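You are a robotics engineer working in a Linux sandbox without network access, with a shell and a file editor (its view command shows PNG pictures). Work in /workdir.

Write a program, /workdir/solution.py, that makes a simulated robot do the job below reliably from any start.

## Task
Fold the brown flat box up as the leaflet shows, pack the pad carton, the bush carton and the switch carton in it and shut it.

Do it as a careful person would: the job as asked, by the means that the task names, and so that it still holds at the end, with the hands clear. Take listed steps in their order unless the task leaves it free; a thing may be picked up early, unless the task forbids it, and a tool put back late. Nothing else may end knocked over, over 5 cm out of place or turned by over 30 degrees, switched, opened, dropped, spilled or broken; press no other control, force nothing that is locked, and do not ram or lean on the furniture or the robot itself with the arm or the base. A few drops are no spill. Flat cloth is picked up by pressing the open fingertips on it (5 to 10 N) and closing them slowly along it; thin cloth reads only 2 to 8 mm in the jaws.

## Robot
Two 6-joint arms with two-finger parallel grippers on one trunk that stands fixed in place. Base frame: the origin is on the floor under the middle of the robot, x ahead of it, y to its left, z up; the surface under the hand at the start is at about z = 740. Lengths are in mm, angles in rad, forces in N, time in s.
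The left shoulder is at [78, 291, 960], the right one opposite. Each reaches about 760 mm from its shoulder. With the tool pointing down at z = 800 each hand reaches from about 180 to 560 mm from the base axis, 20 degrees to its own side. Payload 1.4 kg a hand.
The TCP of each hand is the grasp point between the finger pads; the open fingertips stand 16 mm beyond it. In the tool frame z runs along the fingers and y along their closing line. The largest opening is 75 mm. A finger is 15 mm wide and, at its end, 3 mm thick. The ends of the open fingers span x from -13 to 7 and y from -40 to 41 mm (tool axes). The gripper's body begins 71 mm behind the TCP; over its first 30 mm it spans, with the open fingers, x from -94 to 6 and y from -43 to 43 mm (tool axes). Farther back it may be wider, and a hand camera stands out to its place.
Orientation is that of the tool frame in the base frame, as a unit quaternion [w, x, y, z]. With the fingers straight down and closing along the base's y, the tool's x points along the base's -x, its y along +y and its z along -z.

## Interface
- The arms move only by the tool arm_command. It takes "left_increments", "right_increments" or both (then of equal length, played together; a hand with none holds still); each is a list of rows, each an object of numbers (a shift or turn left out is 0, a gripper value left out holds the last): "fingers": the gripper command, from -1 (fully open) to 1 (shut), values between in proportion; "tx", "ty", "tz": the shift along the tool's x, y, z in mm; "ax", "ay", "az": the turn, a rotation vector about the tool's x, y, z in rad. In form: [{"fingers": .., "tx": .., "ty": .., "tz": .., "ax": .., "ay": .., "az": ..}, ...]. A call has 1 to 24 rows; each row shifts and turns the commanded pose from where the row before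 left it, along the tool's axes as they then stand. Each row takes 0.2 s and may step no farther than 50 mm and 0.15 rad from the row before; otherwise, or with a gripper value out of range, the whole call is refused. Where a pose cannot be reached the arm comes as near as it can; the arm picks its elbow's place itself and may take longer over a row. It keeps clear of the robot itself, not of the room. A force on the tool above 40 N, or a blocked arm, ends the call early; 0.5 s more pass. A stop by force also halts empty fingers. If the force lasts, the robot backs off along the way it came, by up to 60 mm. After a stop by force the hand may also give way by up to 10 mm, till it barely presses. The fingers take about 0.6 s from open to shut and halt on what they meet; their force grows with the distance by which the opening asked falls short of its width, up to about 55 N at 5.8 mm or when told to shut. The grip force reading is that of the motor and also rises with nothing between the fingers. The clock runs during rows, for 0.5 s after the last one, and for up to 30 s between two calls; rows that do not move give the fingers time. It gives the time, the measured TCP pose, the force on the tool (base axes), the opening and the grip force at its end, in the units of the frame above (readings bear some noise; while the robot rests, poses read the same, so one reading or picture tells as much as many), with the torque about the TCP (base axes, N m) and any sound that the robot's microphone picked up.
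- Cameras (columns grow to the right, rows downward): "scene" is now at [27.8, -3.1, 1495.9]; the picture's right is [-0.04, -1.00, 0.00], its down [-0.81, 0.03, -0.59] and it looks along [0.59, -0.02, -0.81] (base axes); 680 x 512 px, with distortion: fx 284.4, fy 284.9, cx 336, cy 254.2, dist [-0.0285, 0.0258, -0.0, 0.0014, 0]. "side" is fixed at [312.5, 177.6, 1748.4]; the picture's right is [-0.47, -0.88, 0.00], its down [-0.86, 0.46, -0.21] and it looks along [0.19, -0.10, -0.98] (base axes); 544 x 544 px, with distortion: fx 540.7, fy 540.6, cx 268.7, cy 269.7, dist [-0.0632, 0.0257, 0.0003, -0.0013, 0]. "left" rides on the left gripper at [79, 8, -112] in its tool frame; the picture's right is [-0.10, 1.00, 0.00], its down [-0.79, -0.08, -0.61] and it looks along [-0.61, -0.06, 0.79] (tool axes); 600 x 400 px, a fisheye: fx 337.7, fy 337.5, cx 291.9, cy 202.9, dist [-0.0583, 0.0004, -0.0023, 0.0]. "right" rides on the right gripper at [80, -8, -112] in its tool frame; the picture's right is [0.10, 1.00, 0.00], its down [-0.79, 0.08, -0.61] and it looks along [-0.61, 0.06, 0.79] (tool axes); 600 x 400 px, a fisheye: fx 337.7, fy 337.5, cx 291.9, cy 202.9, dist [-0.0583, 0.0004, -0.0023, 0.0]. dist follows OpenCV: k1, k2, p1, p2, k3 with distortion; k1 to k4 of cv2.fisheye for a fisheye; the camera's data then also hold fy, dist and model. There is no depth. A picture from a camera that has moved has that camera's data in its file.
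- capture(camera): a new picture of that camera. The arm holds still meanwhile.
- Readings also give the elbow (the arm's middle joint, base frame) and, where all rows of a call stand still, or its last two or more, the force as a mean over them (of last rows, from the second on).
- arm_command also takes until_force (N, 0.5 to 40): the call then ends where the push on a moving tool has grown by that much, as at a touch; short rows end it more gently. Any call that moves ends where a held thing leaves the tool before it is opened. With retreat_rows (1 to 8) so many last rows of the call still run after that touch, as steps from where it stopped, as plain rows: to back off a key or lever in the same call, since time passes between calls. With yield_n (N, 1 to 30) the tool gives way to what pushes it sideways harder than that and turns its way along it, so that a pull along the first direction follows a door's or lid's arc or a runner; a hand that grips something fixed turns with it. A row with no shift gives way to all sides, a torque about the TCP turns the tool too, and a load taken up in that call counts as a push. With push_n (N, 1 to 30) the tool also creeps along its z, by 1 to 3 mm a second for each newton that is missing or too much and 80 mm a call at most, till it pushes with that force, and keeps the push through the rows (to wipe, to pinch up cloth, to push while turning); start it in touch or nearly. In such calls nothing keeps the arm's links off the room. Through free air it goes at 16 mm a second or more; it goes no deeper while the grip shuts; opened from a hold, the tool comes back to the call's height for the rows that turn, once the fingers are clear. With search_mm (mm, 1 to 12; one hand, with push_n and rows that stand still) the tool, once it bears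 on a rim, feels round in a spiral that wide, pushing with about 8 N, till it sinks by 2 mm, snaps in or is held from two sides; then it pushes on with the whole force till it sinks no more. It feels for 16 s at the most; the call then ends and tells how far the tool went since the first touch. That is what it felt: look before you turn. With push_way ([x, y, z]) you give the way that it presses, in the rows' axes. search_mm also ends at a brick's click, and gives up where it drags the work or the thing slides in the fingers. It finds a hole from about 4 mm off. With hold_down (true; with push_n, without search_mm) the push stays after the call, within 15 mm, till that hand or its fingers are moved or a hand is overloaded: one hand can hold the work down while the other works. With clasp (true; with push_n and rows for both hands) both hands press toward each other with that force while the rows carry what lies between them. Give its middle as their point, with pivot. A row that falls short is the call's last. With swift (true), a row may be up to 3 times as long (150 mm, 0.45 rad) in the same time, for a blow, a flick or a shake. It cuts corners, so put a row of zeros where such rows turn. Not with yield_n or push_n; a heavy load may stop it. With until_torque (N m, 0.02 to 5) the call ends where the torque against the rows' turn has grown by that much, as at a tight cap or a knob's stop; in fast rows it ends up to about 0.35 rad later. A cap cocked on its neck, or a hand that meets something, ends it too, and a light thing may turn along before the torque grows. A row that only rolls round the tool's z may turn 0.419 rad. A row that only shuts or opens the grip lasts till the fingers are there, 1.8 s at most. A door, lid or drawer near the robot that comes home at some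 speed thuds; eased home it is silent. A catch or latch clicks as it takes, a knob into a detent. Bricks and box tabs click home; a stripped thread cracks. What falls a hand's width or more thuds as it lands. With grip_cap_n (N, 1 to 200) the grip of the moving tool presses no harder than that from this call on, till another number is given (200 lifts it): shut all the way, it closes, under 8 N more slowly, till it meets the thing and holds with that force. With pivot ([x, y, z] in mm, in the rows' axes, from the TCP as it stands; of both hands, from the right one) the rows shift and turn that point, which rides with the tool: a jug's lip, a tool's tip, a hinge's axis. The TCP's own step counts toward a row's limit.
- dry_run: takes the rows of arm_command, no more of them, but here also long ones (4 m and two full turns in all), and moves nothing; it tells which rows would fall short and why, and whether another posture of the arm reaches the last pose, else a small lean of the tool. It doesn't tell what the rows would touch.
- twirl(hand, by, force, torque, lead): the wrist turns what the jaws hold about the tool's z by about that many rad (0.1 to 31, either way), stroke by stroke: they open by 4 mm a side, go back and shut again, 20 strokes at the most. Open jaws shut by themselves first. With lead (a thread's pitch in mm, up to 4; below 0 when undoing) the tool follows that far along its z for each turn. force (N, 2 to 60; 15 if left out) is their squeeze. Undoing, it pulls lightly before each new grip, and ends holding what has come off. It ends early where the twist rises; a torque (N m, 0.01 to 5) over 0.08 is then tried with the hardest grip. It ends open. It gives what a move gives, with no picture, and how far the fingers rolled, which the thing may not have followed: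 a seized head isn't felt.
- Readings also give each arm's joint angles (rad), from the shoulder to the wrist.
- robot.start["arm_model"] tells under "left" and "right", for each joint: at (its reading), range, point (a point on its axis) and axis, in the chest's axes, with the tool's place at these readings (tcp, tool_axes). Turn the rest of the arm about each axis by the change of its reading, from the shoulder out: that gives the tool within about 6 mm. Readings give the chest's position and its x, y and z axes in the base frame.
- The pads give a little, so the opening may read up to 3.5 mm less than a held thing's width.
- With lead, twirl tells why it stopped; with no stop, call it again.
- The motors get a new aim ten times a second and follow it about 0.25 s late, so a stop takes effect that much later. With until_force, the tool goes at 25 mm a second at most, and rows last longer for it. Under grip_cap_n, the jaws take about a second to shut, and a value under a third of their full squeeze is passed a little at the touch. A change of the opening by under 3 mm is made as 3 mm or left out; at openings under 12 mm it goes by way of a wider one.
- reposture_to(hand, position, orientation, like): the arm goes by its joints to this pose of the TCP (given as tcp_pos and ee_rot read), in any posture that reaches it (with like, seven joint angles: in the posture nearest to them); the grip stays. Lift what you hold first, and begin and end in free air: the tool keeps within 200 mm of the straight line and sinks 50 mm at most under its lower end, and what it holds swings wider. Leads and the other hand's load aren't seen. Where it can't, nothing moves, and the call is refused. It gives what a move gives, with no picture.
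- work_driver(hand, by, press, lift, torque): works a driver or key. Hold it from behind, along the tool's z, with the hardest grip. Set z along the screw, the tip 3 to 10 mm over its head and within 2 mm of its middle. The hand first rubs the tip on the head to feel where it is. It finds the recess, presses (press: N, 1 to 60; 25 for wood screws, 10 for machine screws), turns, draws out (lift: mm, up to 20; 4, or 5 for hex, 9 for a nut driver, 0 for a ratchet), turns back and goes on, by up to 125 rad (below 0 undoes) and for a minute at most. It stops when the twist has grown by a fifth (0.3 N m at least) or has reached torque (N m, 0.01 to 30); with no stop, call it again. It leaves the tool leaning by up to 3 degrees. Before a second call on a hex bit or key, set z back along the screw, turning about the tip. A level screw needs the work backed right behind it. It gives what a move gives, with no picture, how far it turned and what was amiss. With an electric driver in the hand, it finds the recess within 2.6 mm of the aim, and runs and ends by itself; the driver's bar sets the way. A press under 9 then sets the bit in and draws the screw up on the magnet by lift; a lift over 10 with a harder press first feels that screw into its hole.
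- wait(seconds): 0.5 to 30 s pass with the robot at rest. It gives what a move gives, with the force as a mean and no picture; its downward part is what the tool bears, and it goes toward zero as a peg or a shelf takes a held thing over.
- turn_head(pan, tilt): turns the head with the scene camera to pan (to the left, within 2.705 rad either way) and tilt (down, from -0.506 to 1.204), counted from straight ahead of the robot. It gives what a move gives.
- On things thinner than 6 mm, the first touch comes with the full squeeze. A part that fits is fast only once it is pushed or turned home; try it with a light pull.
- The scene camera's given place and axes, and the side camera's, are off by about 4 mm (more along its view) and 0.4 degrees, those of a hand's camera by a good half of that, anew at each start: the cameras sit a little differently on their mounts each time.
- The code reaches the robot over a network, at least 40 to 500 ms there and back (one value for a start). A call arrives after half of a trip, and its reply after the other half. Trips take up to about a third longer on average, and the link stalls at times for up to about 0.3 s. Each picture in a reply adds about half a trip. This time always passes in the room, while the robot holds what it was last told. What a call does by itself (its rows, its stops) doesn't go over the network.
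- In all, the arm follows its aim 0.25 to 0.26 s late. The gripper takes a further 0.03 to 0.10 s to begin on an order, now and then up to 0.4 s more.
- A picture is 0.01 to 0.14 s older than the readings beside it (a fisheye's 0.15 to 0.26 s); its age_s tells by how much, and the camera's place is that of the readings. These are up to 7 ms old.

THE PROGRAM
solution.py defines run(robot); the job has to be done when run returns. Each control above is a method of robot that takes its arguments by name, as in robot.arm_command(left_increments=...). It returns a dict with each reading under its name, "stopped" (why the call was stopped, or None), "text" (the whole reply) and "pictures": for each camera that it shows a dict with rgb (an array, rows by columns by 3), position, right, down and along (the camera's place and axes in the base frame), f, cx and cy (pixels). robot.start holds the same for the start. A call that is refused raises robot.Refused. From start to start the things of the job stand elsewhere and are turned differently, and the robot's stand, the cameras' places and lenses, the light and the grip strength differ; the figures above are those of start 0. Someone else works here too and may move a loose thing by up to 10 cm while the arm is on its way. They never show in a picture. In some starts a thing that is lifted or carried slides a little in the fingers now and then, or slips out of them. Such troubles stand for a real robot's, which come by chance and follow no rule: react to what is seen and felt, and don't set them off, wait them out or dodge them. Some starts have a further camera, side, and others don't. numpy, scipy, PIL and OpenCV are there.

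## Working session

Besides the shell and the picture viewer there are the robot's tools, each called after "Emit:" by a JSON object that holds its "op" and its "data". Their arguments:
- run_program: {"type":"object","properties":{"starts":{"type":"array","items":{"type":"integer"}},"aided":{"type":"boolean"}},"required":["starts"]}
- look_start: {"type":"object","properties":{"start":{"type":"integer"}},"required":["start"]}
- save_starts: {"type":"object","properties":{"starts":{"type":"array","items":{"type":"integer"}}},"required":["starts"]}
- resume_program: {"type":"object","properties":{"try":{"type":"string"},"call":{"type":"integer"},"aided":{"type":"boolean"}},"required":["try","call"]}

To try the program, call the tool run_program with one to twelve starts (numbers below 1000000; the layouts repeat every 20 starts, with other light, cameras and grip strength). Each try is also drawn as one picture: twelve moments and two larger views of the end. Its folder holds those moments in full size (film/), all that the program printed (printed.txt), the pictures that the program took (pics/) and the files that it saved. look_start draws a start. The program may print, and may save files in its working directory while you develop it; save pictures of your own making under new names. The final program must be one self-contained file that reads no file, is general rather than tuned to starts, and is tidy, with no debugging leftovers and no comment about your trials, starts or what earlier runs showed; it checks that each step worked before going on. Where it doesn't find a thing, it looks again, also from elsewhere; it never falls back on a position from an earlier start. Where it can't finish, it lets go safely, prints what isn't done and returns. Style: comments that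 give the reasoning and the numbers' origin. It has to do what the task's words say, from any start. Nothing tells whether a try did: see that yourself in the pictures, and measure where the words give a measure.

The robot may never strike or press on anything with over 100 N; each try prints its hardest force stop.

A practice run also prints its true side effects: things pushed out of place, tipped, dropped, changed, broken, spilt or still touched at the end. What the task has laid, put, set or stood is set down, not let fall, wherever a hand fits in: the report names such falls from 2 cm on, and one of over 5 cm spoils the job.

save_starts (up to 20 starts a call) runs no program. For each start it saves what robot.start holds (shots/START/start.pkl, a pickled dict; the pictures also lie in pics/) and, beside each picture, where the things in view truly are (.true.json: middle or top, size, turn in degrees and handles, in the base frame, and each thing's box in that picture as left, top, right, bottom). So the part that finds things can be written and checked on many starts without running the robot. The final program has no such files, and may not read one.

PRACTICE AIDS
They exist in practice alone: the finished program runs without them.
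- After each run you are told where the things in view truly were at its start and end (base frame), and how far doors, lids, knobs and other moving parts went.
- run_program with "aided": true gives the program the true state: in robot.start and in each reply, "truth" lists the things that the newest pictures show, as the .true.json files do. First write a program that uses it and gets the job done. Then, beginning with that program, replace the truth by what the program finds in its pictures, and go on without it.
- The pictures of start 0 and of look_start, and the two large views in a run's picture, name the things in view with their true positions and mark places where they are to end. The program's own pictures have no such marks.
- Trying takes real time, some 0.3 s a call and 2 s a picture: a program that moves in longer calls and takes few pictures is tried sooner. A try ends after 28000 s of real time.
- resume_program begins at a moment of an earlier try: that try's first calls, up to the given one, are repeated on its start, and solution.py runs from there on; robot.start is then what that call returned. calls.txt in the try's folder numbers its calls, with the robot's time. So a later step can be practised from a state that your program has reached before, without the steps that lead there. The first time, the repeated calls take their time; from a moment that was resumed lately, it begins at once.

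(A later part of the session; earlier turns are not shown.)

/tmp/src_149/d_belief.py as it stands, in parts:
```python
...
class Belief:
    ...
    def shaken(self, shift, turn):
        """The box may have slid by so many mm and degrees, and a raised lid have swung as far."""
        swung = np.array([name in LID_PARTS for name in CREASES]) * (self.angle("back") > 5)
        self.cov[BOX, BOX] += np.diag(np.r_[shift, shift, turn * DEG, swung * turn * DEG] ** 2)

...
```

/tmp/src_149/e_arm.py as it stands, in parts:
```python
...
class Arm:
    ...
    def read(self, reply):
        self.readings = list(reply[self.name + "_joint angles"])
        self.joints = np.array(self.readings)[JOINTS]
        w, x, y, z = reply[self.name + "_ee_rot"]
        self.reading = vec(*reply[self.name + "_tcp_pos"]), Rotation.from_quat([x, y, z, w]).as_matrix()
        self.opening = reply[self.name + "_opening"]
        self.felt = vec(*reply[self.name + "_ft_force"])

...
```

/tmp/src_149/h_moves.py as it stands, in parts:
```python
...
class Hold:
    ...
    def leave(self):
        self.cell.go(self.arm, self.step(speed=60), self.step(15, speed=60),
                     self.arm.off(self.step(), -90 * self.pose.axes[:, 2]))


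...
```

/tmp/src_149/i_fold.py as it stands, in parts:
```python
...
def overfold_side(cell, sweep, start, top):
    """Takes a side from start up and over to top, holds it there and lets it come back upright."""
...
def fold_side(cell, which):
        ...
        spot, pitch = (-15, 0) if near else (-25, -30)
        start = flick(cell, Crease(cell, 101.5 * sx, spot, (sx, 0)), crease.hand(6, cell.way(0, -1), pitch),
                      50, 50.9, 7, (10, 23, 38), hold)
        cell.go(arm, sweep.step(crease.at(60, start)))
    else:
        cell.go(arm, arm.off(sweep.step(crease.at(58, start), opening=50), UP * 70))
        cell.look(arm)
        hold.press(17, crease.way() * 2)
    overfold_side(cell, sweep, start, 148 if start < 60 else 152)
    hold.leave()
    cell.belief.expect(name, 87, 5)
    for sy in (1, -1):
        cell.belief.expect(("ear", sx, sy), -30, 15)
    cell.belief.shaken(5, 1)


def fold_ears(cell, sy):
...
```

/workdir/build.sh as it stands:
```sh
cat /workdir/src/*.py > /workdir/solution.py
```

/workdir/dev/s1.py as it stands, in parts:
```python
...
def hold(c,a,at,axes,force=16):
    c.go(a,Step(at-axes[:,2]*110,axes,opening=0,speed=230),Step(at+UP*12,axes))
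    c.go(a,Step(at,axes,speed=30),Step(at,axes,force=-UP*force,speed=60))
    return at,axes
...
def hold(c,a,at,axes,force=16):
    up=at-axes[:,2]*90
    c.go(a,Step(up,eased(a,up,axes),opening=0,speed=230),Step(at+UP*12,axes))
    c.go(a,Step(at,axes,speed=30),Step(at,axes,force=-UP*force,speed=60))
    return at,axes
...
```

```bash
cd /workdir && python3 - <<'EOF'
p='src/i_fold.py'; s=open(p).read()
old='''    overfold_side(cell, sweep, start, 148 if start < 60 else 152)
    hold.leave()
'''
new='''    try:
        overfold_side(cell, sweep, start, 148 if start < 60 else 152)
    except Trouble:
        # Where the side sticks on the pad, the push drags the blank along, by up to the side's width.
        cell.belief.shaken(25, 5)
        raise
    hold.leave()
'''
assert s.count(old)==1
open(p,'w').write(s.replace(old,new))
EOF
sed -n '262,$p' src/i_fold.py; cat src/k_shut.py
```

```text
class Handle:
    """The front hand holds the box by its doubled front wall, to move it and to hold it down."""

    def __init__(self, cell):
        self.cell, self.arm = cell, cell.front
        cell.go(self.arm, self.arm.off(self.step(opening=40), UP * 80))
        cell.look(self.arm)
        cell.go(self.arm, self.step(speed=80))
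        cell.grip(self.arm, self.step(), 25, 5)
        self.pose = self.step()

    def step(self, **changes):
        """Toward the far side, the hand leaves the near side to its camera and clears the plate."""
        cell, near = self.cell, self.cell.mirror
        return Step(cell.at(-55 * near, -67.9, 24), hand_axes(-UP, cell.way(near, 0)), **changes)

    def moved(self, turn, pivot, shift=ZERO, **changes):
        return Step(pivot + turn @ (self.pose.at - pivot) + shift, turn @ self.pose.axes, **changes)

    def press(self):
        self.cell.go(self.arm, replace(self.pose, speed=30), replace(self.pose, force=-UP * 8, speed=60))

    def carry(self, goal):
        belief, middle = self.cell.belief, self.cell.at(0, 0)
        end = self.moved(rot(UP * wrap(goal[2] - belief.mean[2])), middle, vec(*goal[:2], TABLE) - middle)
        self.cell.go(self.arm, replace(self.pose, speed=60),
                     replace(self.pose, at=self.pose.at + UP * 8, speed=60),
                     replace(end, at=end.at + UP * 8, speed=100))
        self.pose, belief.mean[:3] = end, goal
        belief.shaken(4, 2)
        self.press()
        if self.arm.opening < 5:
            raise Trouble("the box slipped out of the fingers")

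    def let_go(self):
        self.cell.go(self.arm, replace(self.pose, speed=60), *[replace(self.pose, opening=30)] * 2,
                     self.arm.off(self.pose, UP * 70))
        self.cell.belief.shaken(2, 1)


class Lid(Crease):
    """The back wall, the lid and its flap as a chain. Their angles all count from the level."""

    def __init__(self, cell):
        super().__init__(cell, 0, 71.5, (0, 1))

    def angles(self):
        return np.cumsum([self.cell.belief.angle(name) for name in ("back", "lid", "flap")])

    def expect(self, *angles):
        for name, angle in zip(("back", "lid", "flap"), np.diff(np.r_[0, angles])):
            self.cell.belief.expect(name, angle, 6)

    def along(self, back, lid, length=133.0):
        return self.hinge + 51 * self.way(back) + length * self.way(lid)

    def by_flap(self, back, lid, flap, opening=0, pull=0.0, lift=0.0, out=18.0, shift=ZERO):
        """The back hand on the flap. It comes from 28 degrees nearer, as its wrist needs that."""
        near = self.cell.way(self.cell.mirror, 0)
        return Step(self.along(back, lid) + out * self.way(flap) + shift,
                    hand_axes(-lean(self.way(flap), near, 28), near), TIP, opening,
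                    pull * self.way(lid) + lift * self.way(lid + 90), 100)

    def take_flap(self, *angles, shift=ZERO):
        arm = self.cell.back
        self.cell.go(arm, replace(self.by_flap(*angles, 70, out=90, shift=shift), speed=FAST),
                     self.by_flap(*angles, 70, shift=shift), self.by_flap(*angles, 20, shift=shift))
        self.cell.grip(arm, self.by_flap(*angles, shift=shift), 200, 1)

    def leave_flap(self, *angles):
        arm = self.cell.back
        held = arm.opening > 1
        self.cell.go(arm, self.by_flap(*angles), *[self.by_flap(*angles, 35)] * 2,
                     self.by_flap(*angles, 35, out=80))
        self.expect(*angles)
        self.cell.look(arm)
        self.cell.park(arm)
        if not held:
            raise Trouble("the flap slipped out of the fingers")


def is_raised(cell):
    """From 50 degrees on, a hand can get at the lid's wings."""
    return Lid(cell).angles()[1] > 50


def tip_up_flap(cell, handle, lid):
    """Tips the box onto its front edge, which lifts the flap off the bench into the other hand."""
    pivot = cell.at(0, -73)

    def tipped(angle):
        turn = rot(cell.way(1, 0) * angle * DEG)
        return handle.moved(turn, pivot, speed=100), pivot + turn @ (lid.hinge - pivot) - lid.hinge

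    cell.go(cell.front, *[tipped(angle)[0] for angle in (0, 8, 16, 24, 32)])
    # Under their own weight the back wall and the lid sag by 4 and 2 degrees.
    lid.take_flap(28, 26, 31, shift=tipped(32)[1])
    cell.move({cell.front: [tipped(angle)[0] for angle in (24, 16, 8, 0)],
               cell.back: [lid.by_flap(28, 30, 31, shift=tipped(angle)[1]) for angle in (24, 16, 8, 0)]})
    handle.press()


def raise_back(cell):
    if is_raised(cell):
        return
    handle, lid, arm = Handle(cell), Lid(cell), cell.back
    handle.carry(work_places(cell)["back"])
    cell.sees_box()
    if lid.angles()[1] < 20:
        tip_up_flap(cell, handle, lid)
    else:
        lid.take_flap(*lid.angles())
    cell.go(arm, *[lid.by_flap(back, back + 9, back + 3, pull=1.5, lift=0.8)
                   for back in (35, 48, 60, 72, 82, 90)])
    cell.pause(3)
    # With the lid kept upright, pushing it down swings the back wall out and so folds the lid's crease.
    cell.go(arm, *[lid.by_flap(back, 100, 94, pull=pull, lift=1)
                   for back, pull in ((75, 0), (60, -1), (45, -2.5), (28, -4))])
    cell.pause(3)
    cell.go(arm, lid.by_flap(33, 88, 88, pull=-2))
    lid.leave_flap(42, 68, 70)
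    handle.let_go()


def check_back(cell):
    cell.inspect(COVER, ["flap"])
    if not is_raised(cell):
        raise Trouble("the lid has not stayed up")


def fold_wings(cell):
    """The box is turned so that the back hand reaches each wing along its crease."""
    handle = Handle(cell)
    for sx, place in ((cell.mirror, cell.place(388, 98, -21)), (-cell.mirror, cell.place(380, 100, -33))):
        if not is_folded(cell, ("wing", sx)):
            handle.carry(place)
            roll_over(cell, cell.back, ("wing", sx), (97 * sx, 224), (sx, 0), (0, 1), 31, 168, 10)
            cell.belief.expect("flap", -6, 6)  # the rolling fingers brush it backward
    cell.park(cell.back)
    handle.carry(packing_place(cell))
    handle.let_go()


def fold_flap(cell):
    """The lid is lowered while the hand rolls the flap over, as the wrist cannot follow it otherwise."""
    handle, lid, arm = Handle(cell), Lid(cell), cell.back
    if not is_folded(cell, "flap"):
        handle.carry(cell.place(395, 0, 18))
        cell.sees_box()
        start, top = lid.angles(), vec(20, 32, 160)
        lid.take_flap(*start)
        cell.go(arm, *[lid.by_flap(*start + (top - start) * share, lift=-1.2 * share)
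                       for share in np.arange(1, 9) / 8])
        cell.pause(5)
        rest = vec(23, 44, 44 + springback(top[2] - top[1]) + 2)
        cell.go(arm, *[lid.by_flap(*angles) for angles in np.linspace(top, rest, 5)[1:]])
        lid.leave_flap(*rest)
    handle.carry(packing_place(cell))
    handle.let_go()


def packing_place(cell):
    """Within both arms' reach with upright hands, and wholly on the bench."""
    return cell.place(max(368, cell.bench_edge + 110))


def put_box_back(cell):
    """Gives whether the box had been moved from there."""
    if lies_at(cell, packing_place(cell), 25, 8):
        return False
    handle = Handle(cell)
    handle.carry(packing_place(cell))
    handle.let_go()
    return True


# ---------------------------------------------------------------- shutting the lid

class Shutting(Lid):
    """The two hands' poses while the lid is shut.

    The back wall springs outward. Unless it stands square while the wings go in, they catch on its
    ears. So one finger of the back hand holds it there while the other one leads the lid.
    """

    SPAN = 68.0  # between those two fingertips

    def __init__(self, cell):
        super().__init__(cell)
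        self.height, self.push = 38.0, 0.6

    def on_lid(self, back, lid, push=0.0, gap=0.0):
        """The back hand's inner fingertip on the lid. The outer one stays 16 mm off the bench."""
        axes, normal = self.hand(60), self.way(lid + 90)
        at = self.along(back, lid, 46) - (CARD + gap) * normal
        opening = np.clip((at[2] - TABLE - 16) / np.sin(60 * DEG), 0, self.SPAN)
        return Step(at, axes, self.fingertip(axes, opening, False), opening, push * normal, 100)

    def on_both(self, lid, push=0.0, inward=0.0):
        """Its outer fingertip on the back wall, and the hand slanted till the inner one meets the lid."""
        outer, normal = self.at(self.height, 90) + self.way(), self.way(lid + 90)
        depth = (self.along(90, lid, 0) - outer) @ normal - CARD
        axes = self.hand(180 - lid - np.arcsin(depth / self.SPAN) / DEG)
        return Step(outer, axes, self.fingertip(axes, self.SPAN), self.SPAN,
                    push * normal - inward * self.way(), 60)

    def feel_wall(self):
        """The outer fingertip tells where the box has slid to. It stays as high as it has landed."""
        arm = self.cell.back
        lag = arm.where(arm.step.point) - arm.step.at
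        self.cell.belief.mean[:2] += self.way()[:2] * np.clip(lag @ self.way(), -10, 10)
        self.height = np.clip(self.height + lag[2], 28, 48)

    def fence(self, y, z, slant, force=0.0):
        """The front hand's shut fingers, which keep the light box from sliding away."""
        return Step(self.cell.at(0, y, z), self.hand(-slant), TIP, 0, force * self.way(), 80)

    def on_end(self, lid, flap, push=0.0, inward=0.0, gap=0.0, fork=None, speed=60):
        """The front hand's upper fingertip on the lid's end and its lower one on the flap.

        fork gives the hand's slant and opening instead, where the lower finger is to stay off.
        """
        normal = self.way(lid + 90)
        upper = self.along(89, lid, 111) - (CARD / 2 + gap) * normal
        lower = self.along(89, lid) + 25 * self.way(lid + flap) - CARD / 2 * self.way(lid + flap + 90)
        span = upper - lower
        slant, opening = fork or (np.arctan2(span[2], span @ self.way()) / DEG, np.linalg.norm(span))
        axes, force = self.hand(-slant), push * normal + inward * self.way()
        return Step(upper, axes, self.fingertip(axes, opening), opening, force, speed)

    def both(self, back, front):
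        self.cell.move({self.cell.back: [back], self.cell.front: [front]})

    def lead_end(self, lid, flap, inward, fork=None):
        """Brings the lid to an angle, pressing as hard as that takes. Gives the mm that it lags."""
        arm, normal = self.cell.front, self.way(lid + 90)
        for _ in range(4):
            step = self.on_end(lid, flap, self.push, inward, fork=fork, speed=40)
            self.both(self.on_both(138, 0, inward + 0.5), step)
            lag = (step.at - arm.where(step.point)) @ normal
            if -4 < lag < 2.5:
                break
            self.push = np.clip(self.push + 0.7 * lag / arm.give(normal, step.point), 0, 4)
        return lag


def swing_lid(cell, lid):
    """The back hand brings the lid over to about 155 degrees, while the front hand is its fence."""
    start = lid.angles()[:2]
    rows = [row for row in ((*start, 0), (44, 72, 0.6), (60, 92, 0.9), (74, 108, 1.2))
            if start[1] <= row[1] < 110]

    def first(out, up):
        step = lid.on_lid(*rows[0], gap=22) if rows else lid.on_both(126)
        return replace(step, at=step.at + lid.plane(out + 25 * (not rows), up), speed=150)

    lid.both(replace(first(130, 100), axes=lid.hand(35), speed=FAST),
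             replace(lid.fence(-110, 100, 30), speed=FAST))
    cell.look(cell.front)
    lid.both(first(70, 20), lid.fence(-95, 70, 30))
    lid.both(first(0, 0), lid.fence(-76, 25, 38))
    for row in rows:
        lid.both(lid.on_lid(*row), lid.fence(-75, 25, 38, row[-1]))
    # Arm and wrist give a little, which leaves the lid 4 degrees behind these angles.
    for angle, push in ((126, 0.7), (126, 0.7), (137, 1.2), (148, 1.5), (155, 1.7), (159, 1.7)):
        lid.both(lid.on_both(angle, push, 2), lid.fence(-75, 25, 38, 2.7))
        lid.feel_wall()
    # From here on the wings hook the back wall. A push straight down no longer moves the box.
    lid.both(lid.on_both(159, 1.7, -0.2), lid.fence(-76, 25, 38))


def tuck_flap(cell, lid):
    """At 158 degrees the flap's edge is just above the front wall. It is bent in behind it and led down."""
    cell.go(cell.front, lid.fence(-90, 30, 38), replace(lid.fence(-125, 110, 25), speed=150),
            lid.on_end(150, 70, gap=25, fork=(20, 60), speed=150), lid.on_end(156, 70, fork=(20, 60)))
    lid.lead_end(158, 72, 0, (20, 50))
    lid.lead_end(158, 85, 1.5)
    for flap in (106, 116):
        lid.lead_end(158, flap, 3.5)
        lid.lead_end(162, flap, 3.5)
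        # Caught on the wall's top, the flap stops the lid at 162 degrees, 8 mm short of this.
        if lid.lead_end(166, flap - 3, 3.5) < 5:
            return
        lid.push = 0.6
    raise Trouble("the flap does not go in behind the front wall")


def shut_lid(cell):
    if is_shut(cell):
        return
    front, back, lid = cell.front, cell.back, Shutting(cell)
    put_box_back(cell)
    cell.park()
    cell.survey()
    swing_lid(cell, lid)
    tuck_flap(cell, lid)
    # Pressed harder, the lid goes down as fast as the lower finger makes way.
    lid.both(lid.on_both(138, 0, 3), lid.on_end(167, 100, 3, 3))
    lid.both(lid.on_both(138, 0, 2), lid.on_end(170, 90, 3, 1.5, fork=(15, 36)))
    lid.push = 2.5
    if lid.lead_end(175, 90, 0, (0, 50)) > 10:
        raise Trouble("the lid does not go down")
    cell.go(front, *[lid.on_end(180, 90, push, fork=(0, 50), speed=30) for push in (4, 10)])
    cell.pause(5)
    cell.go(back, lid.on_both(138), back.off(lid.on_both(138), lid.plane(50, 90)))
    cell.go(front, *[lid.on_end(180, 90, gap=gap, fork=(0, 50), speed=speed)
                     for gap, speed in ((0, 30), (10, 10), (130, 100))])
    lid.expect(88, 178, 266)


def is_shut(cell):
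    back, lid = Lid(cell).angles()[:2]
    return back > 80 and lid > 173


def check_shut(cell):
    cell.inspect(COVER)
    if not is_shut(cell):
        raise Trouble(f"the lid stands {180 - Lid(cell).angles()[1]:.0f} degrees open")
```

```bash
cd /workdir && cat src/j_pack.py; sed -n 1,40p src/a_head.py
```

```text
# ---------------------------------------------------------------- the cartons

# The cartons' places along the box. Between them and to the walls is room for an opened finger.
SLOTS = {"pad": 0, "bush": -58, "switch": 58}
THINNEST = 12  # an opening less than any side of any carton
# Half the box's inside: with the 5 mm that the head may be off, and clear of the wings and the flap.
WALLS, CLEAR = (105, 73), (94, 63)
# The hand's outer corners in the tool's axes: the fingers round a carton, the body and the camera.
HAND = np.array([(x, side * y, z) for side in (1, -1) for x, y, z in (
    (0, 26, 16), (-94, 43, -71), (-45, 43, -71), (6, 43, -71), (55, 30, -95), (100, 30, -95))], float)
LEAFLET_LEAN = 30 * DEG  # from how much wider its top looks than its foot


def locate(cell, name):
    """A carton's place and turn, from the head, else from the hands held over the bench."""
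    for at in (PARKED, WIDE):
        cell.park(at=at)
        place = find_carton(cell.survey(), name)
        if place is not None:
            return place
    for arm, y in itertools.product(cell.arms, (450, 250)):
        cell.go(arm, arm.above(vec(380, y * arm.side, 960), opening=75))
        picture = cell.picture(arm)
        cell.belief.observe(picture)
        cell.park(arm)
        place = find_carton(picture, name)
        if place is not None:
            return place
    raise Trouble(f"the {name} carton is not in view")


def nears_leaflet(cell, at, axes):
    """Whether the hand comes within 12 mm of the leaflet when its fingers' ends are at this place."""
    corners = at + (HAND - TIP) @ axes.T
    corners -= np.outer(corners[:, 2] - TABLE, AHEAD) * np.tan(LEAFLET_LEAN)
    return any(cv2.pointPolygonTest(cell.leaflet, corner[:2].tolist(), True) > -12 for corner in corners)


def plan_grasp(cell, arm, place, goal, yaws, holds, margin):
    """The best hand that reaches a carton both at its place and, at one of the yaws, at goal.

    A hold is a turn (0 for the long faces, 90 for the ends) and a slant to the side. Best is a hand
    clear of the leaflet, then one that need not swing round close to the bench, then one at the long
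    faces, then the least tilted. Gives the steps for both places, and the turn. Beyond the pitches
    here the hand's body or camera meets the bench.
    """
    at, hands, (now, now_axes) = vec(*place[:2], TABLE + 4), [], arm.pose()
    for pitch, (turn, slant), sign in itertools.product((0, -10, 10, -20, 20, -30, -40), holds, (1, -1)):
        along = rot(UP * (place[2] + turn * DEG)) @ AHEAD * sign
        axes = rot(along * slant * DEG) @ hand_axes(-UP, along, pitch)
        swings = np.linalg.norm(now - at) < 160 and now_axes[:, 1] @ axes[:, 1] < 0.5
        hands.append((nears_leaflet(cell, at, axes), swings, turn, abs(pitch) + 2 * abs(slant), axes))
    for _, _, turn, _, axes in sorted(hands, key=lambda hand: hand[:-1]):
        if arm.margin(at, axes) > margin:
            for yaw in yaws:
                turned = rot(UP * (yaw - place[2])) @ axes
                if arm.margin(goal, turned) > margin:
                    # A slanted hand lets go higher, or its lower finger would open into the bench.
                    above = UP * (4.5 + 30 * abs(axes[2, 1]))
                    return Step(at, axes, speed=60), Step(goal + above, turned, speed=60), turn
    return None


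def is_cramped(cell, name, place):
    """Whether a long face of a carton in the box is too near a wall for an opened finger."""
    across = rot(UP * (place[2] - cell.belief.mean[2]))[:2, 1] * (CARTONS[name][1] / 2 + 10)
    return (np.abs(in_box(cell, name, place).mean(0)) + np.abs(across) > CLEAR).any()


def approach(cell, arm, name, place, goal, yaws, holds):
    """Brings the open hand over a carton and gives the grasp with which to take it and put it down.

    The hand looks from right above. If the carton is elsewhere by then, it follows and looks again.
    """
    settled = False
    for _ in range(5):
        grasp = plan_grasp(cell, arm, place, goal, yaws, holds, 0.08 if settled else 0.13)
        if grasp is None:
            break
        if settled:
            return grasp
        cell.go(arm, arm.off(grasp[0], UP * 130, opening=75), arm.off(grasp[0], UP * 70))
        picture = cell.picture(arm)
        cell.belief.observe(picture)
        before, place = place, find_carton(picture, name, place)
        if place is None:
            raise Trouble(f"the {name} carton is not under the hand")
        turn = wrap(2 * (place[2] - before[2])) / 2
        place[2] = before[2] + turn
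        settled = np.linalg.norm(place[:2] - before[:2]) < 25 and abs(turn) < 15 * DEG
    raise Trouble(f"the {name} carton is out of reach")


def carry_carton(cell, arm, name, place, goal, yaws, height, slants=(0,)):
    """Takes a carton and sets it down at goal, lifted by height on the way."""
    def carry(start, end):
        """Gives whether the carton has come down all the way, or at least onto another one."""
        low, lifted = min(height, 65), start.at[2] - take.at[2]
        cell.go(arm, *[arm.off(start, UP * max(rise - lifted, 0), speed=speed)
                       for rise, speed in ((15, 60), (low, 150), (height, 150))],
                arm.off(end, UP * height, speed=180), arm.off(end, UP * low, speed=150))
        if arm.opening < THINNEST:
            return False
        cell.go(arm, replace(end, at=end.at + UP * 28, speed=100))
        if arm.where()[2] > end.at[2] + 42:
            return False
        cell.go(arm, replace(end, at=end.at + UP * 6), replace(end, force=-UP, speed=20))
        return True

    (length, width, _), inside = CARTONS[name], lies_within(cell, name, place, (115, 85))
    # Only the short cartons go endwise between the open fingers, and only if the hand hardly slants.
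    holds = [(90, slant) for slant in slants if length < 66 and abs(slant) < 10]
    if not (holds and inside and is_cramped(cell, name, place)):
        holds += [(0, slant) for slant in slants]
    take, put, by_ends = approach(cell, arm, name, place, goal, yaws, holds)
    if inside:  # the fingers widen upward, so they take hold off the middle, away from the wall
        along = unit(take.axes[:, 0] * (1, 1, 0))
        shift = np.clip((cell.at(0, 0) - take.at) @ along, -13, 13) * along @ take.axes
        take, put = (replace(step, at=step.at + step.axes @ shift) for step in (take, put))
    opening = min(75, (length if by_ends else width) + (16 if inside else 30))
    cell.go(arm, *[arm.off(take, UP * 65, opening=opening)] * 3, arm.off(take, UP * 28, speed=150), take)
    # A slanted hand comes to rest higher, on its lower finger.
    if arm.where()[2] > take.at[2] + 9 + abs(take.axes[2, 1]) * opening / 2:
        raise Trouble(f"a finger has come down on the {name} carton")
    cell.grip(arm, take, 20, THINNEST)
    arrived = False
    with suppress(Trouble):  # held up on its way, the carton is taken back rather than let fall
        arrived = carry(take, put)
    if arm.opening < THINNEST:
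        raise Trouble(f"the {name} carton slipped out of the fingers")
    if not arrived:
        carry(Step(arm.where(), arm.pose()[1]), take)
    end = put if arrived else take
    cell.go(arm, *[replace(end, opening=arm.opening + 12)] * 3, arm.off(end, UP * 65, speed=80),
            arm.off(end, UP * max(height, 150)))
    if not arrived:
        raise Trouble(f"something is in the way of the {name} carton")


def nearer_arm(cell, place):
    return cell.left if place[1] > 0 else cell.right


def set_aside(cell, name, place, taken):
    """Moves a carton to the nearest free bench that an upright hand reaches well."""
    arm = nearer_arm(cell, place)
    cell.park(at=WIDE)
    view = View(cell.survey(), TABLE)
    way = np.linalg.norm(view.places - place[:2], axis=-1)
    bench = (view.bench | view.card | (way < 60)).astype("u1")
    bench = cv2.morphologyEx(bench, cv2.MORPH_CLOSE, np.ones((3, 3)))
    clear = cv2.distanceTransform(bench, cv2.DIST_L2, 5) * view.step
    leaflet = np.c_[cell.leaflet, np.full(len(cell.leaflet), TABLE)]
    apart = cv2.distanceTransform(1 - view.mask(taken + [leaflet]), cv2.DIST_L2, 5) * view.step
    reach = np.linalg.norm(view.places - arm.foot[:2], axis=-1)
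    # Room is worth far more than a short way. With 60 mm of bench and 80 to other things it is enough.
    room = np.minimum(np.minimum(clear - 60, apart - 80), 0)
    merit = np.where((reach > 250) & (reach < 450), 20 * room - way, -np.inf)
    goal = vec(*view.places[np.unravel_index(merit.argmax(), merit.shape)], TABLE)
    yaws = place[2] + vec(0, 30, -30, 60, -60) * DEG
    carry_carton(cell, arm, name, place, goal, yaws, 35, (0, 8, -8, 16, -16, 24, -24))
    cell.park(arm)
    return goal


def outline_at(place):
    return [vec(*place[:2], TABLE) + np.c_[outline, np.zeros(len(outline))] @ rot(UP * place[2]).T
            for _, outline in OUTLINES]


def clear_bench(cell):
    """Sets those cartons aside that lie within 65 mm of the blank's ways."""
    stops = [cell.belief.mean[:3], *work_places(cell).values()]
    ways = [np.vstack(outline_at(a) + outline_at(b)) for a, b in zip(stops, stops[1:])]
    hulls = [cv2.convexHull(way[:, :2].astype("f4")) for way in ways]
    cell.park(at=WIDE)
    picture = cell.survey()
    places = {name: find_carton(picture, name) for name in CARTONS}
    places = {name: locate(cell, name) if place is None else place for name, place in places.items()}
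    for name, place in places.items():
        if max(cv2.pointPolygonTest(hull, place[:2].tolist(), True) for hull in hulls) > -65:
            others = [footprint(other, places[other]) for other in places if other != name]
            places[name] = set_aside(cell, name, place, ways + others)


def footprint(name, place):
    corners = np.array([(x, y, 0) for x in (-0.5, 0.5) for y in (-0.5, 0.5)]) * CARTONS[name]
    return corners @ rot(UP * place[2]).T + (*place[:2], TABLE)


def in_box(cell, name, place):
    """A carton's corners in the box's axes."""
    return ((footprint(name, place) - cell.at(0, 0)) @ rot(UP * cell.belief.mean[2]))[:, :2].astype("f4")


def lies_within(cell, name, place, bounds):
    return bool((np.abs(in_box(cell, name, place)) < bounds).all())


def slot(cell, name, others):
    """The free place in the box nearest to the carton's own, and the yaws at which it lies there.

    Its own is free unless another carton has slipped into it. If none is, it goes on top.
    """
    own, (length, width, _) = vec(SLOTS[name] * cell.mirror, 3), CARTONS[name]

    def is_free(x, y, turn):
        room = cv2.boxPoints(((x, y), (length + 8, width + 18), turn))  # with the opened fingers
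        return (np.abs(room) < (95, 58)).all() and not any(
            cv2.intersectConvexConvex(room, in_box(cell, *other))[0] > 0 for other in others.items())

    spots = itertools.product(own[0] + np.arange(-140, 141, 4.0), own[1] + np.arange(-32, 33, 4.0), (90, 0))
    spots = sorted(spots, key=lambda spot: np.linalg.norm(spot[:2] - own) + 90 - spot[2])
    x, y, turn = next((spot for spot in spots if is_free(*spot)), spots[0])
    return cell.at(x, y, CARD), cell.belief.mean[2] + vec(turn, turn - 180) * DEG


def pack(cell, name):
    place = locate(cell, name)
    if lies_within(cell, name, place, WALLS):
        # It has slipped in. Only if it is in the way of a wing or the flap is it taken once more.
        if lies_within(cell, name, place, CLEAR) or name in cell.retaken:
            return
        cell.retaken.add(name)
    if put_box_back(cell):
        place = locate(cell, name)
    arm, picture = nearer_arm(cell, place), cell.survey()
    others = {other: find_carton(picture, other) for other in CARTONS if other != name}
    others = {other: found for other, found in others.items() if found is not None}
    goal, yaws = slot(cell, name, others)
    # A slanted hand would hold the carton tilted, so one that lies awkwardly is first fetched in.
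    grasp = plan_grasp(cell, arm, place, goal, yaws, [(0, 0)], 0.16)
    if grasp is None or nears_leaflet(cell, grasp[0].at, grasp[0].axes):
        set_aside(cell, name, place, cell.belief.shape().panels() + [footprint(*o) for o in others.items()])
        place = locate(cell, name)
        arm = nearer_arm(cell, place)
    # The front arm only has to clear the 54 mm wall, the back arm the open lid.
    top = max(corners[:, 2].max() for corners in cell.belief.shape().panels()) - TABLE
    carry_carton(cell, arm, name, place, goal, yaws, 80 if arm is cell.front else top + 40)


def check_packed(cell, name):
    if not lies_within(cell, name, locate(cell, name), WALLS):
        raise Trouble(f"the {name} carton does not lie in the box")


"""Folds the flat service kit box, packs the three cartons and shuts the lid."""
import itertools
import re
from contextlib import suppress
from dataclasses import dataclass, replace

import cv2
import numpy as np
from scipy.ndimage import binary_fill_holes, map_coordinates
from scipy.spatial.transform import Rotation

DEG = np.pi / 180
UP = np.array([0.0, 0.0, 1.0])
AHEAD = np.array([1.0, 0.0, 0.0])
ZERO = np.zeros(3)
TABLE = 740.0  # height of the bench top, from the task; the arms' calibration takes up the rest


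class Trouble(Exception):
    """A step went wrong in a way that looking again and retrying may mend."""


def vec(*values):
    return np.array(values, float)


def unit(v):
    return v / np.linalg.norm(v)


def lean(way, toward, angle):
    """A way turned by so many degrees toward another that is square to it."""
    return way * np.cos(angle * DEG) + toward * np.sin(angle * DEG)


def rot(v):
    """The rotation matrix of a rotation vector."""
    return cv2.Rodrigues(np.asarray(v, float))[0]
```

```bash
cd /workdir && sh build.sh && python3 -m py_compile solution.py && awk 'length>110' solution.py | wc -l && diff /tmp/solution_149.py solution.py; grep -n "open(\|pickle\|truth\|imwrite" solution.py | head; cp solution.py /tmp/solution_152.py; ls -d runs/*_start{1074,1075,1076,1077,1080,1081,1082,1083,1086,1087,1092,1098} 2>/dev/null
```

```text
0
1465c1465,1470
<     overfold_side(cell, sweep, start, 148 if start < 60 else 152)
---
>     try:
>         overfold_side(cell, sweep, start, 148 if start < 60 else 152)
>     except Trouble:
>         # Where the side sticks on the pad, the push drags the blank along, by up to the side's width.
>         cell.belief.shaken(25, 5)
>         raise
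```

Emit:
{"op": "run_program", "data": {"starts": [1074,1075,1076,1077,1080,1081,1082,1083,1086,1087,1092,1098]}}

```text
start 1074: the program ran to its end; ended at 1065 s after 534 calls; force stops 0; side effects: none; picture: runs/152_start1074/film.png
truly, at the start (base frame, mm): brown flat box middle [358.0, 51.0, 741.0], turned 147.0 degrees; pad carton middle [500.0, 396.0, 748.0], turned -151.0 degrees; brown flat box inside top [358.0, 50.0, 743.0], turned 147.0 degrees; bush carton middle [432.0, -231.0, 750.0], turned -146.0 degrees; switch carton middle [329.0, -381.0, 751.0], turned -82.0 degrees; brown flat box right side middle [252.0, 120.0, 741.0], turned to 0.0 degrees (shut 90.0, open 0.0); brown flat box left lid wing middle [351.0, -174.0, 741.0], turned to 0.0 degrees (shut 90.0, open 0.0); brown flat box lid middle [255.0, -108.0, 741.0], turned to -0.0 degrees (shut 90.0, open 0.0); brown flat box lid flap middle [207.0, -181.0, 741.0], turned to 0.0 degrees (shut 90.0, open 0.0); brown flat box right back ear middle [199.0, 39.0, 741.0], turned to 0.0 degrees (shut 90.0, open 0.0); brown flat box back wall middle [305.0, -31.0, 741.0], turned to -0.0 degrees (shut 90.0, open 0.0); brown flat box right front ear middle [305.0, 202.0, 741.0], turned to -0.0 degrees (shut 90.0, open 0.0); brown flat box left back ear middle [412.0, -99.0, 741.0], turned to 0.0 degrees (shut 90.0, open 0.0); brown flat box front wall middle [412.0, 133.0, 741.0], turned to -0.0 degrees (shut 90.0, open 0.0); brown flat box right lid wing middle [156.0, -47.0, 741.0], turned to 0.0 degrees (shut 90.0, open 0.0); brown flat box wall top middle [427.0, 157.0, 741.0], turned to -0.0 degrees (shut 90.0, open 0.0)
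truly, at the end (base frame, mm): brown flat box middle [370.0, 5.0, 741.0], turned -179.0 degrees; pad carton middle [367.0, 0.0, 751.0], turned 91.0 degrees; brown flat box inside top [370.0, 3.0, 743.0], turned -179.0 degrees; bush carton middle [428.0, 7.0, 753.0], turned -89.0 degrees; switch carton middle [312.0, 6.0, 754.0], turned 91.0 degrees; brown flat box wall top middle [369.0, 73.0, 793.0], turned to 83.9 degrees (shut 90.0, open 0.0); brown flat box right front ear middle [297.0, 73.0, 766.0], turned to 89.6 degrees (shut 90.0, open 0.0); brown flat box front wall middle [369.0, 77.0, 767.0], turned to 89.5 degrees (shut 90.0, open 0.0); brown flat box right back ear middle [298.0, -64.0, 766.0], turned to 90.0 degrees (shut 90.0, open 0.0); brown flat box back wall middle [370.0, -68.0, 767.0], turned to 87.6 degrees (shut 90.0, open 0.0); brown flat box inner wall middle [369.0, 70.0, 768.0], turned to 95.2 degrees (shut 90.0, open 0.0); brown flat box lid flap middle [369.0, 65.0, 769.0], turned to 86.6 degrees (shut 90.0, open 0.0); brown flat box left front ear middle [441.0, 74.0, 766.0], turned to 89.6 degrees (shut 90.0, open 0.0); brown flat box left back ear middle [443.0, -63.0, 766.0], turned to 90.1 degrees (shut 90.0, open 0.0)
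truly, parts that move: brown flat box right side turns from 90 (shut) to 0 (open) degrees: 0 at the start, 0 to 146.8 on the way, 91 at the end; brown flat box left lid wing turns from 90 (shut) to 0 (open) degrees: 0 at the start, 0 to 157.1 on the way, 93.8 at the end; brown flat box lid turns from 90 (shut) to 0 (open) degrees: -0 at the start, -1.8 to 93.2 on the way, 93.2 at the end; brown flat box lid flap turns from 90 (shut) to 0 (open) degrees: 0 at the start, -19.9 to 122.8 on the way, 86.6 at the end; brown flat box right back ear turns from 90 (shut) to 0 (open) degrees: 0 at the start, -27.9 to 157.4 on the way, 90 at the end; brown flat box back wall turns from 90 (shut) to 0 (open) degrees: -0 at the start, -8.2 to 90.5 on the way, 87.6 at the end; brown flat box right front ear turns from 90 (shut) to 0 (open) degrees: -0 at the start, -27.9 to 166.2 on the way, 89.6 at the end; brown flat box left back ear turns from 90 (shut) to 0 (open) degrees: 0 at the start, -73 to 162 on the way, 90.1 at the end
The box is folded, packed and shut.

start 1075: the program ran to its end; ended at 1089 s after 567 calls; force stops 0; side effects: none; picture: runs/152_start1075/film.png
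truly, at the start (base frame, mm): brown flat box middle [280.0, 196.0, 741.0], turned -157.0 degrees; pad carton middle [398.0, 462.0, 748.0], turned 147.0 degrees; brown flat box inside top [280.0, 195.0, 743.0], turned -157.0 degrees; bush carton middle [590.0, -127.0, 750.0], turned 112.0 degrees; switch carton middle [402.0, -322.0, 751.0], turned 45.0 degrees; brown flat box left side middle [397.0, 246.0, 741.0], turned to 0.0 degrees (shut 90.0, open 0.0); brown flat box front wall middle [241.0, 286.0, 741.0], turned to -0.0 degrees (shut 90.0, open 0.0); brown flat box left front ear middle [358.0, 336.0, 741.0], turned to -0.0 degrees (shut 90.0, open 0.0); brown flat box wall top middle [230.0, 312.0, 741.0], turned to -0.0 degrees (shut 90.0, open 0.0); brown flat box back wall middle [318.0, 107.0, 741.0], turned to -0.0 degrees (shut 90.0, open 0.0); brown flat box left back ear middle [435.0, 158.0, 741.0], turned to 0.0 degrees (shut 90.0, open 0.0); brown flat box inner wall middle [219.0, 338.0, 741.0], turned to -0.0 degrees (shut 90.0, open 0.0); brown flat box right side middle [163.0, 146.0, 741.0], turned to 0.0 degrees (shut 90.0, open 0.0); brown flat box right front ear middle [125.0, 236.0, 741.0], turned to -0.0 degrees (shut 90.0, open 0.0); brown flat box right back ear middle [201.0, 57.0, 741.0], turned to 0.0 degrees (shut 90.0, open 0.0); brown flat box lid middle [355.0, 22.0, 741.0], turned to -0.0 degrees (shut 90.0, open 0.0)
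truly, at the end (base frame, mm): brown flat box middle [364.0, 2.0, 741.0], turned -180.0 degrees; pad carton middle [363.0, -3.0, 751.0], turned 90.0 degrees; brown flat box inside top [364.0, 0.0, 743.0], turned -180.0 degrees; bush carton middle [424.0, -3.0, 753.0], turned -90.0 degrees; switch carton middle [307.0, -2.0, 754.0], turned -89.0 degrees; brown flat box wall top middle [364.0, 70.0, 793.0], turned to 83.6 degrees (shut 90.0, open 0.0); brown flat box front wall middle [364.0, 74.0, 767.0], turned to 89.5 degrees (shut 90.0, open 0.0); brown flat box right back ear middle [292.0, -67.0, 767.0], turned to 90.6 degrees (shut 90.0, open 0.0); brown flat box back wall middle [365.0, -71.0, 767.0], turned to 87.7 degrees (shut 90.0, open 0.0); brown flat box inner wall middle [364.0, 66.0, 768.0], turned to 95.5 degrees (shut 90.0, open 0.0); brown flat box lid flap middle [364.0, 62.0, 768.0], turned to 86.0 degrees (shut 90.0, open 0.0); brown flat box left front ear middle [436.0, 70.0, 766.0], turned to 89.6 degrees (shut 90.0, open 0.0); brown flat box left back ear middle [437.0, -66.0, 766.0], turned to 90.5 degrees (shut 90.0, open 0.0)
truly, parts that move: brown flat box left side turns from 90 (shut) to 0 (open) degrees: 0 at the start, 0 to 160 on the way, 91.2 at the end; brown flat box front wall turns from 90 (shut) to 0 (open) degrees: -0 at the start, -4.6 to 90.9 on the way, 89.5 at the end; brown flat box left front ear turns from 90 (shut) to 0 (open) degrees: -0 at the start, -75.7 to 156.9 on the way, 89.6 at the end; brown flat box wall top turns from 90 (shut) to 0 (open) degrees: -0 at the start, -0.3 to 98.7 on the way, 83.6 at the end; brown flat box back wall turns from 90 (shut) to 0 (open) degrees: -0 at the start, -9.8 to 90.5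 on the way, 87.7 at the end; brown flat box left back ear turns from 90 (shut) to 0 (open) degrees: 0 at the start, -75.7 to 156.6 on the way, 90.5 at the end; brown flat box inner wall turns from 90 (shut) to 0 (open) degrees: -0 at the start, -0 to 113.5 on the way, 95.5 at the end; brown flat box right side turns from 90 (shut) to 0 (open) degrees: 0 at the start, 0 to 151.8 on the way, 90.8 at the end
The box is folded, packed and shut.

start 1076: the program ran to its end; ended at 1149 s after 552 calls; force stops 0; side effects: none; picture: runs/152_start1076/film.png
truly, at the start (base frame, mm): brown flat box middle [334.0, 114.0, 741.0], turned 157.0 degrees; pad carton middle [342.0, 449.0, 748.0], turned 66.0 degrees; brown flat box inside top [333.0, 113.0, 743.0], turned 157.0 degrees; bush carton middle [304.0, -281.0, 750.0], turned 62.0 degrees; switch carton middle [577.0, -292.0, 751.0], turned -164.0 degrees; brown flat box left lid wing middle [365.0, -108.0, 741.0], turned to 0.0 degrees (shut 90.0, open 0.0); brown flat box lid middle [259.0, -59.0, 741.0], turned to -0.0 degrees (shut 90.0, open 0.0); brown flat box back wall middle [295.0, 25.0, 741.0], turned to -0.0 degrees (shut 90.0, open 0.0); brown flat box left back ear middle [412.0, -25.0, 741.0], turned to 0.0 degrees (shut 90.0, open 0.0); brown flat box lid flap middle [225.0, -140.0, 741.0], turned to 0.0 degrees (shut 90.0, open 0.0); brown flat box right side middle [217.0, 165.0, 741.0], turned to 0.0 degrees (shut 90.0, open 0.0); brown flat box right front ear middle [255.0, 254.0, 741.0], turned to -0.0 degrees (shut 90.0, open 0.0); brown flat box right lid wing middle [151.0, -17.0, 741.0], turned to 0.0 degrees (shut 90.0, open 0.0); brown flat box front wall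 middle [372.0, 204.0, 741.0], turned to -0.0 degrees (shut 90.0, open 0.0); brown flat box left side middle [451.0, 64.0, 741.0], turned to 0.0 degrees (shut 90.0, open 0.0); brown flat box wall top middle [383.0, 230.0, 741.0], turned to -0.0 degrees (shut 90.0, open 0.0)
truly, at the end (base frame, mm): brown flat box middle [368.0, -2.0, 741.0], turned 180.0 degrees; pad carton middle [369.0, -2.0, 751.0], turned -90.0 degrees; brown flat box inside top [368.0, -4.0, 743.0], turned 180.0 degrees; bush carton middle [429.0, -2.0, 753.0], turned -90.0 degrees; switch carton middle [312.0, -3.0, 754.0], turned -90.0 degrees; brown flat box wall top middle [369.0, 66.0, 793.0], turned to 84.0 degrees (shut 90.0, open 0.0); brown flat box right back ear middle [295.0, -70.0, 767.0], turned to 90.8 degrees (shut 90.0, open 0.0); brown flat box back wall middle [368.0, -75.0, 767.0], turned to 87.7 degrees (shut 90.0, open 0.0); brown flat box right front ear middle [296.0, 66.0, 767.0], turned to 89.6 degrees (shut 90.0, open 0.0); brown flat box front wall middle [369.0, 70.0, 767.0], turned to 89.5 degrees (shut 90.0, open 0.0); brown flat box inner wall middle [369.0, 62.0, 768.0], turned to 95.2 degrees (shut 90.0, open 0.0); brown flat box lid flap middle [369.0, 58.0, 769.0], turned to 86.6 degrees (shut 90.0, open 0.0); brown flat box left back ear middle [441.0, -70.0, 767.0], turned to 90.8 degrees (shut 90.0, open 0.0); brown flat box left front ear middle [440.0, 66.0, 767.0], turned to 89.6 degrees (shut 90.0, open 0.0)
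truly, parts that move: brown flat box left lid wing turns from 90 (shut) to 0 (open) degrees: 0 at the start, -1.6 to 158.9 on the way, 92.1 at the end; brown flat box lid turns from 90 (shut) to 0 (open) degrees: -0 at the start, -0.8 to 93.2 on the way, 93.2 at the end; brown flat box back wall turns from 90 (shut) to 0 (open) degrees: -0 at the start, -3.6 to 90.5 on the way, 87.7 at the end; brown flat box left back ear turns from 90 (shut) to 0 (open) degrees: 0 at the start, -68.5 to 157.2 on the way, 90.8 at the end; brown flat box lid flap turns from 90 (shut) to 0 (open) degrees: 0 at the start, -20.1 to 124.1 on the way, 86.6 at the end; brown flat box right side turns from 90 (shut) to 0 (open) degrees: 0 at the start, 0 to 148 on the way, 89.6 at the end; brown flat box right front ear turns from 90 (shut) to 0 (open) degrees: -0 at the start, -33.5 to 166.2 on the way, 89.6 at the end; brown flat box right lid wing turns from 90 (shut) to 0 (open) degrees: 0 at the start, 0 to 155.5 on the way, 92.1 at the end
The box is folded, packed and shut.

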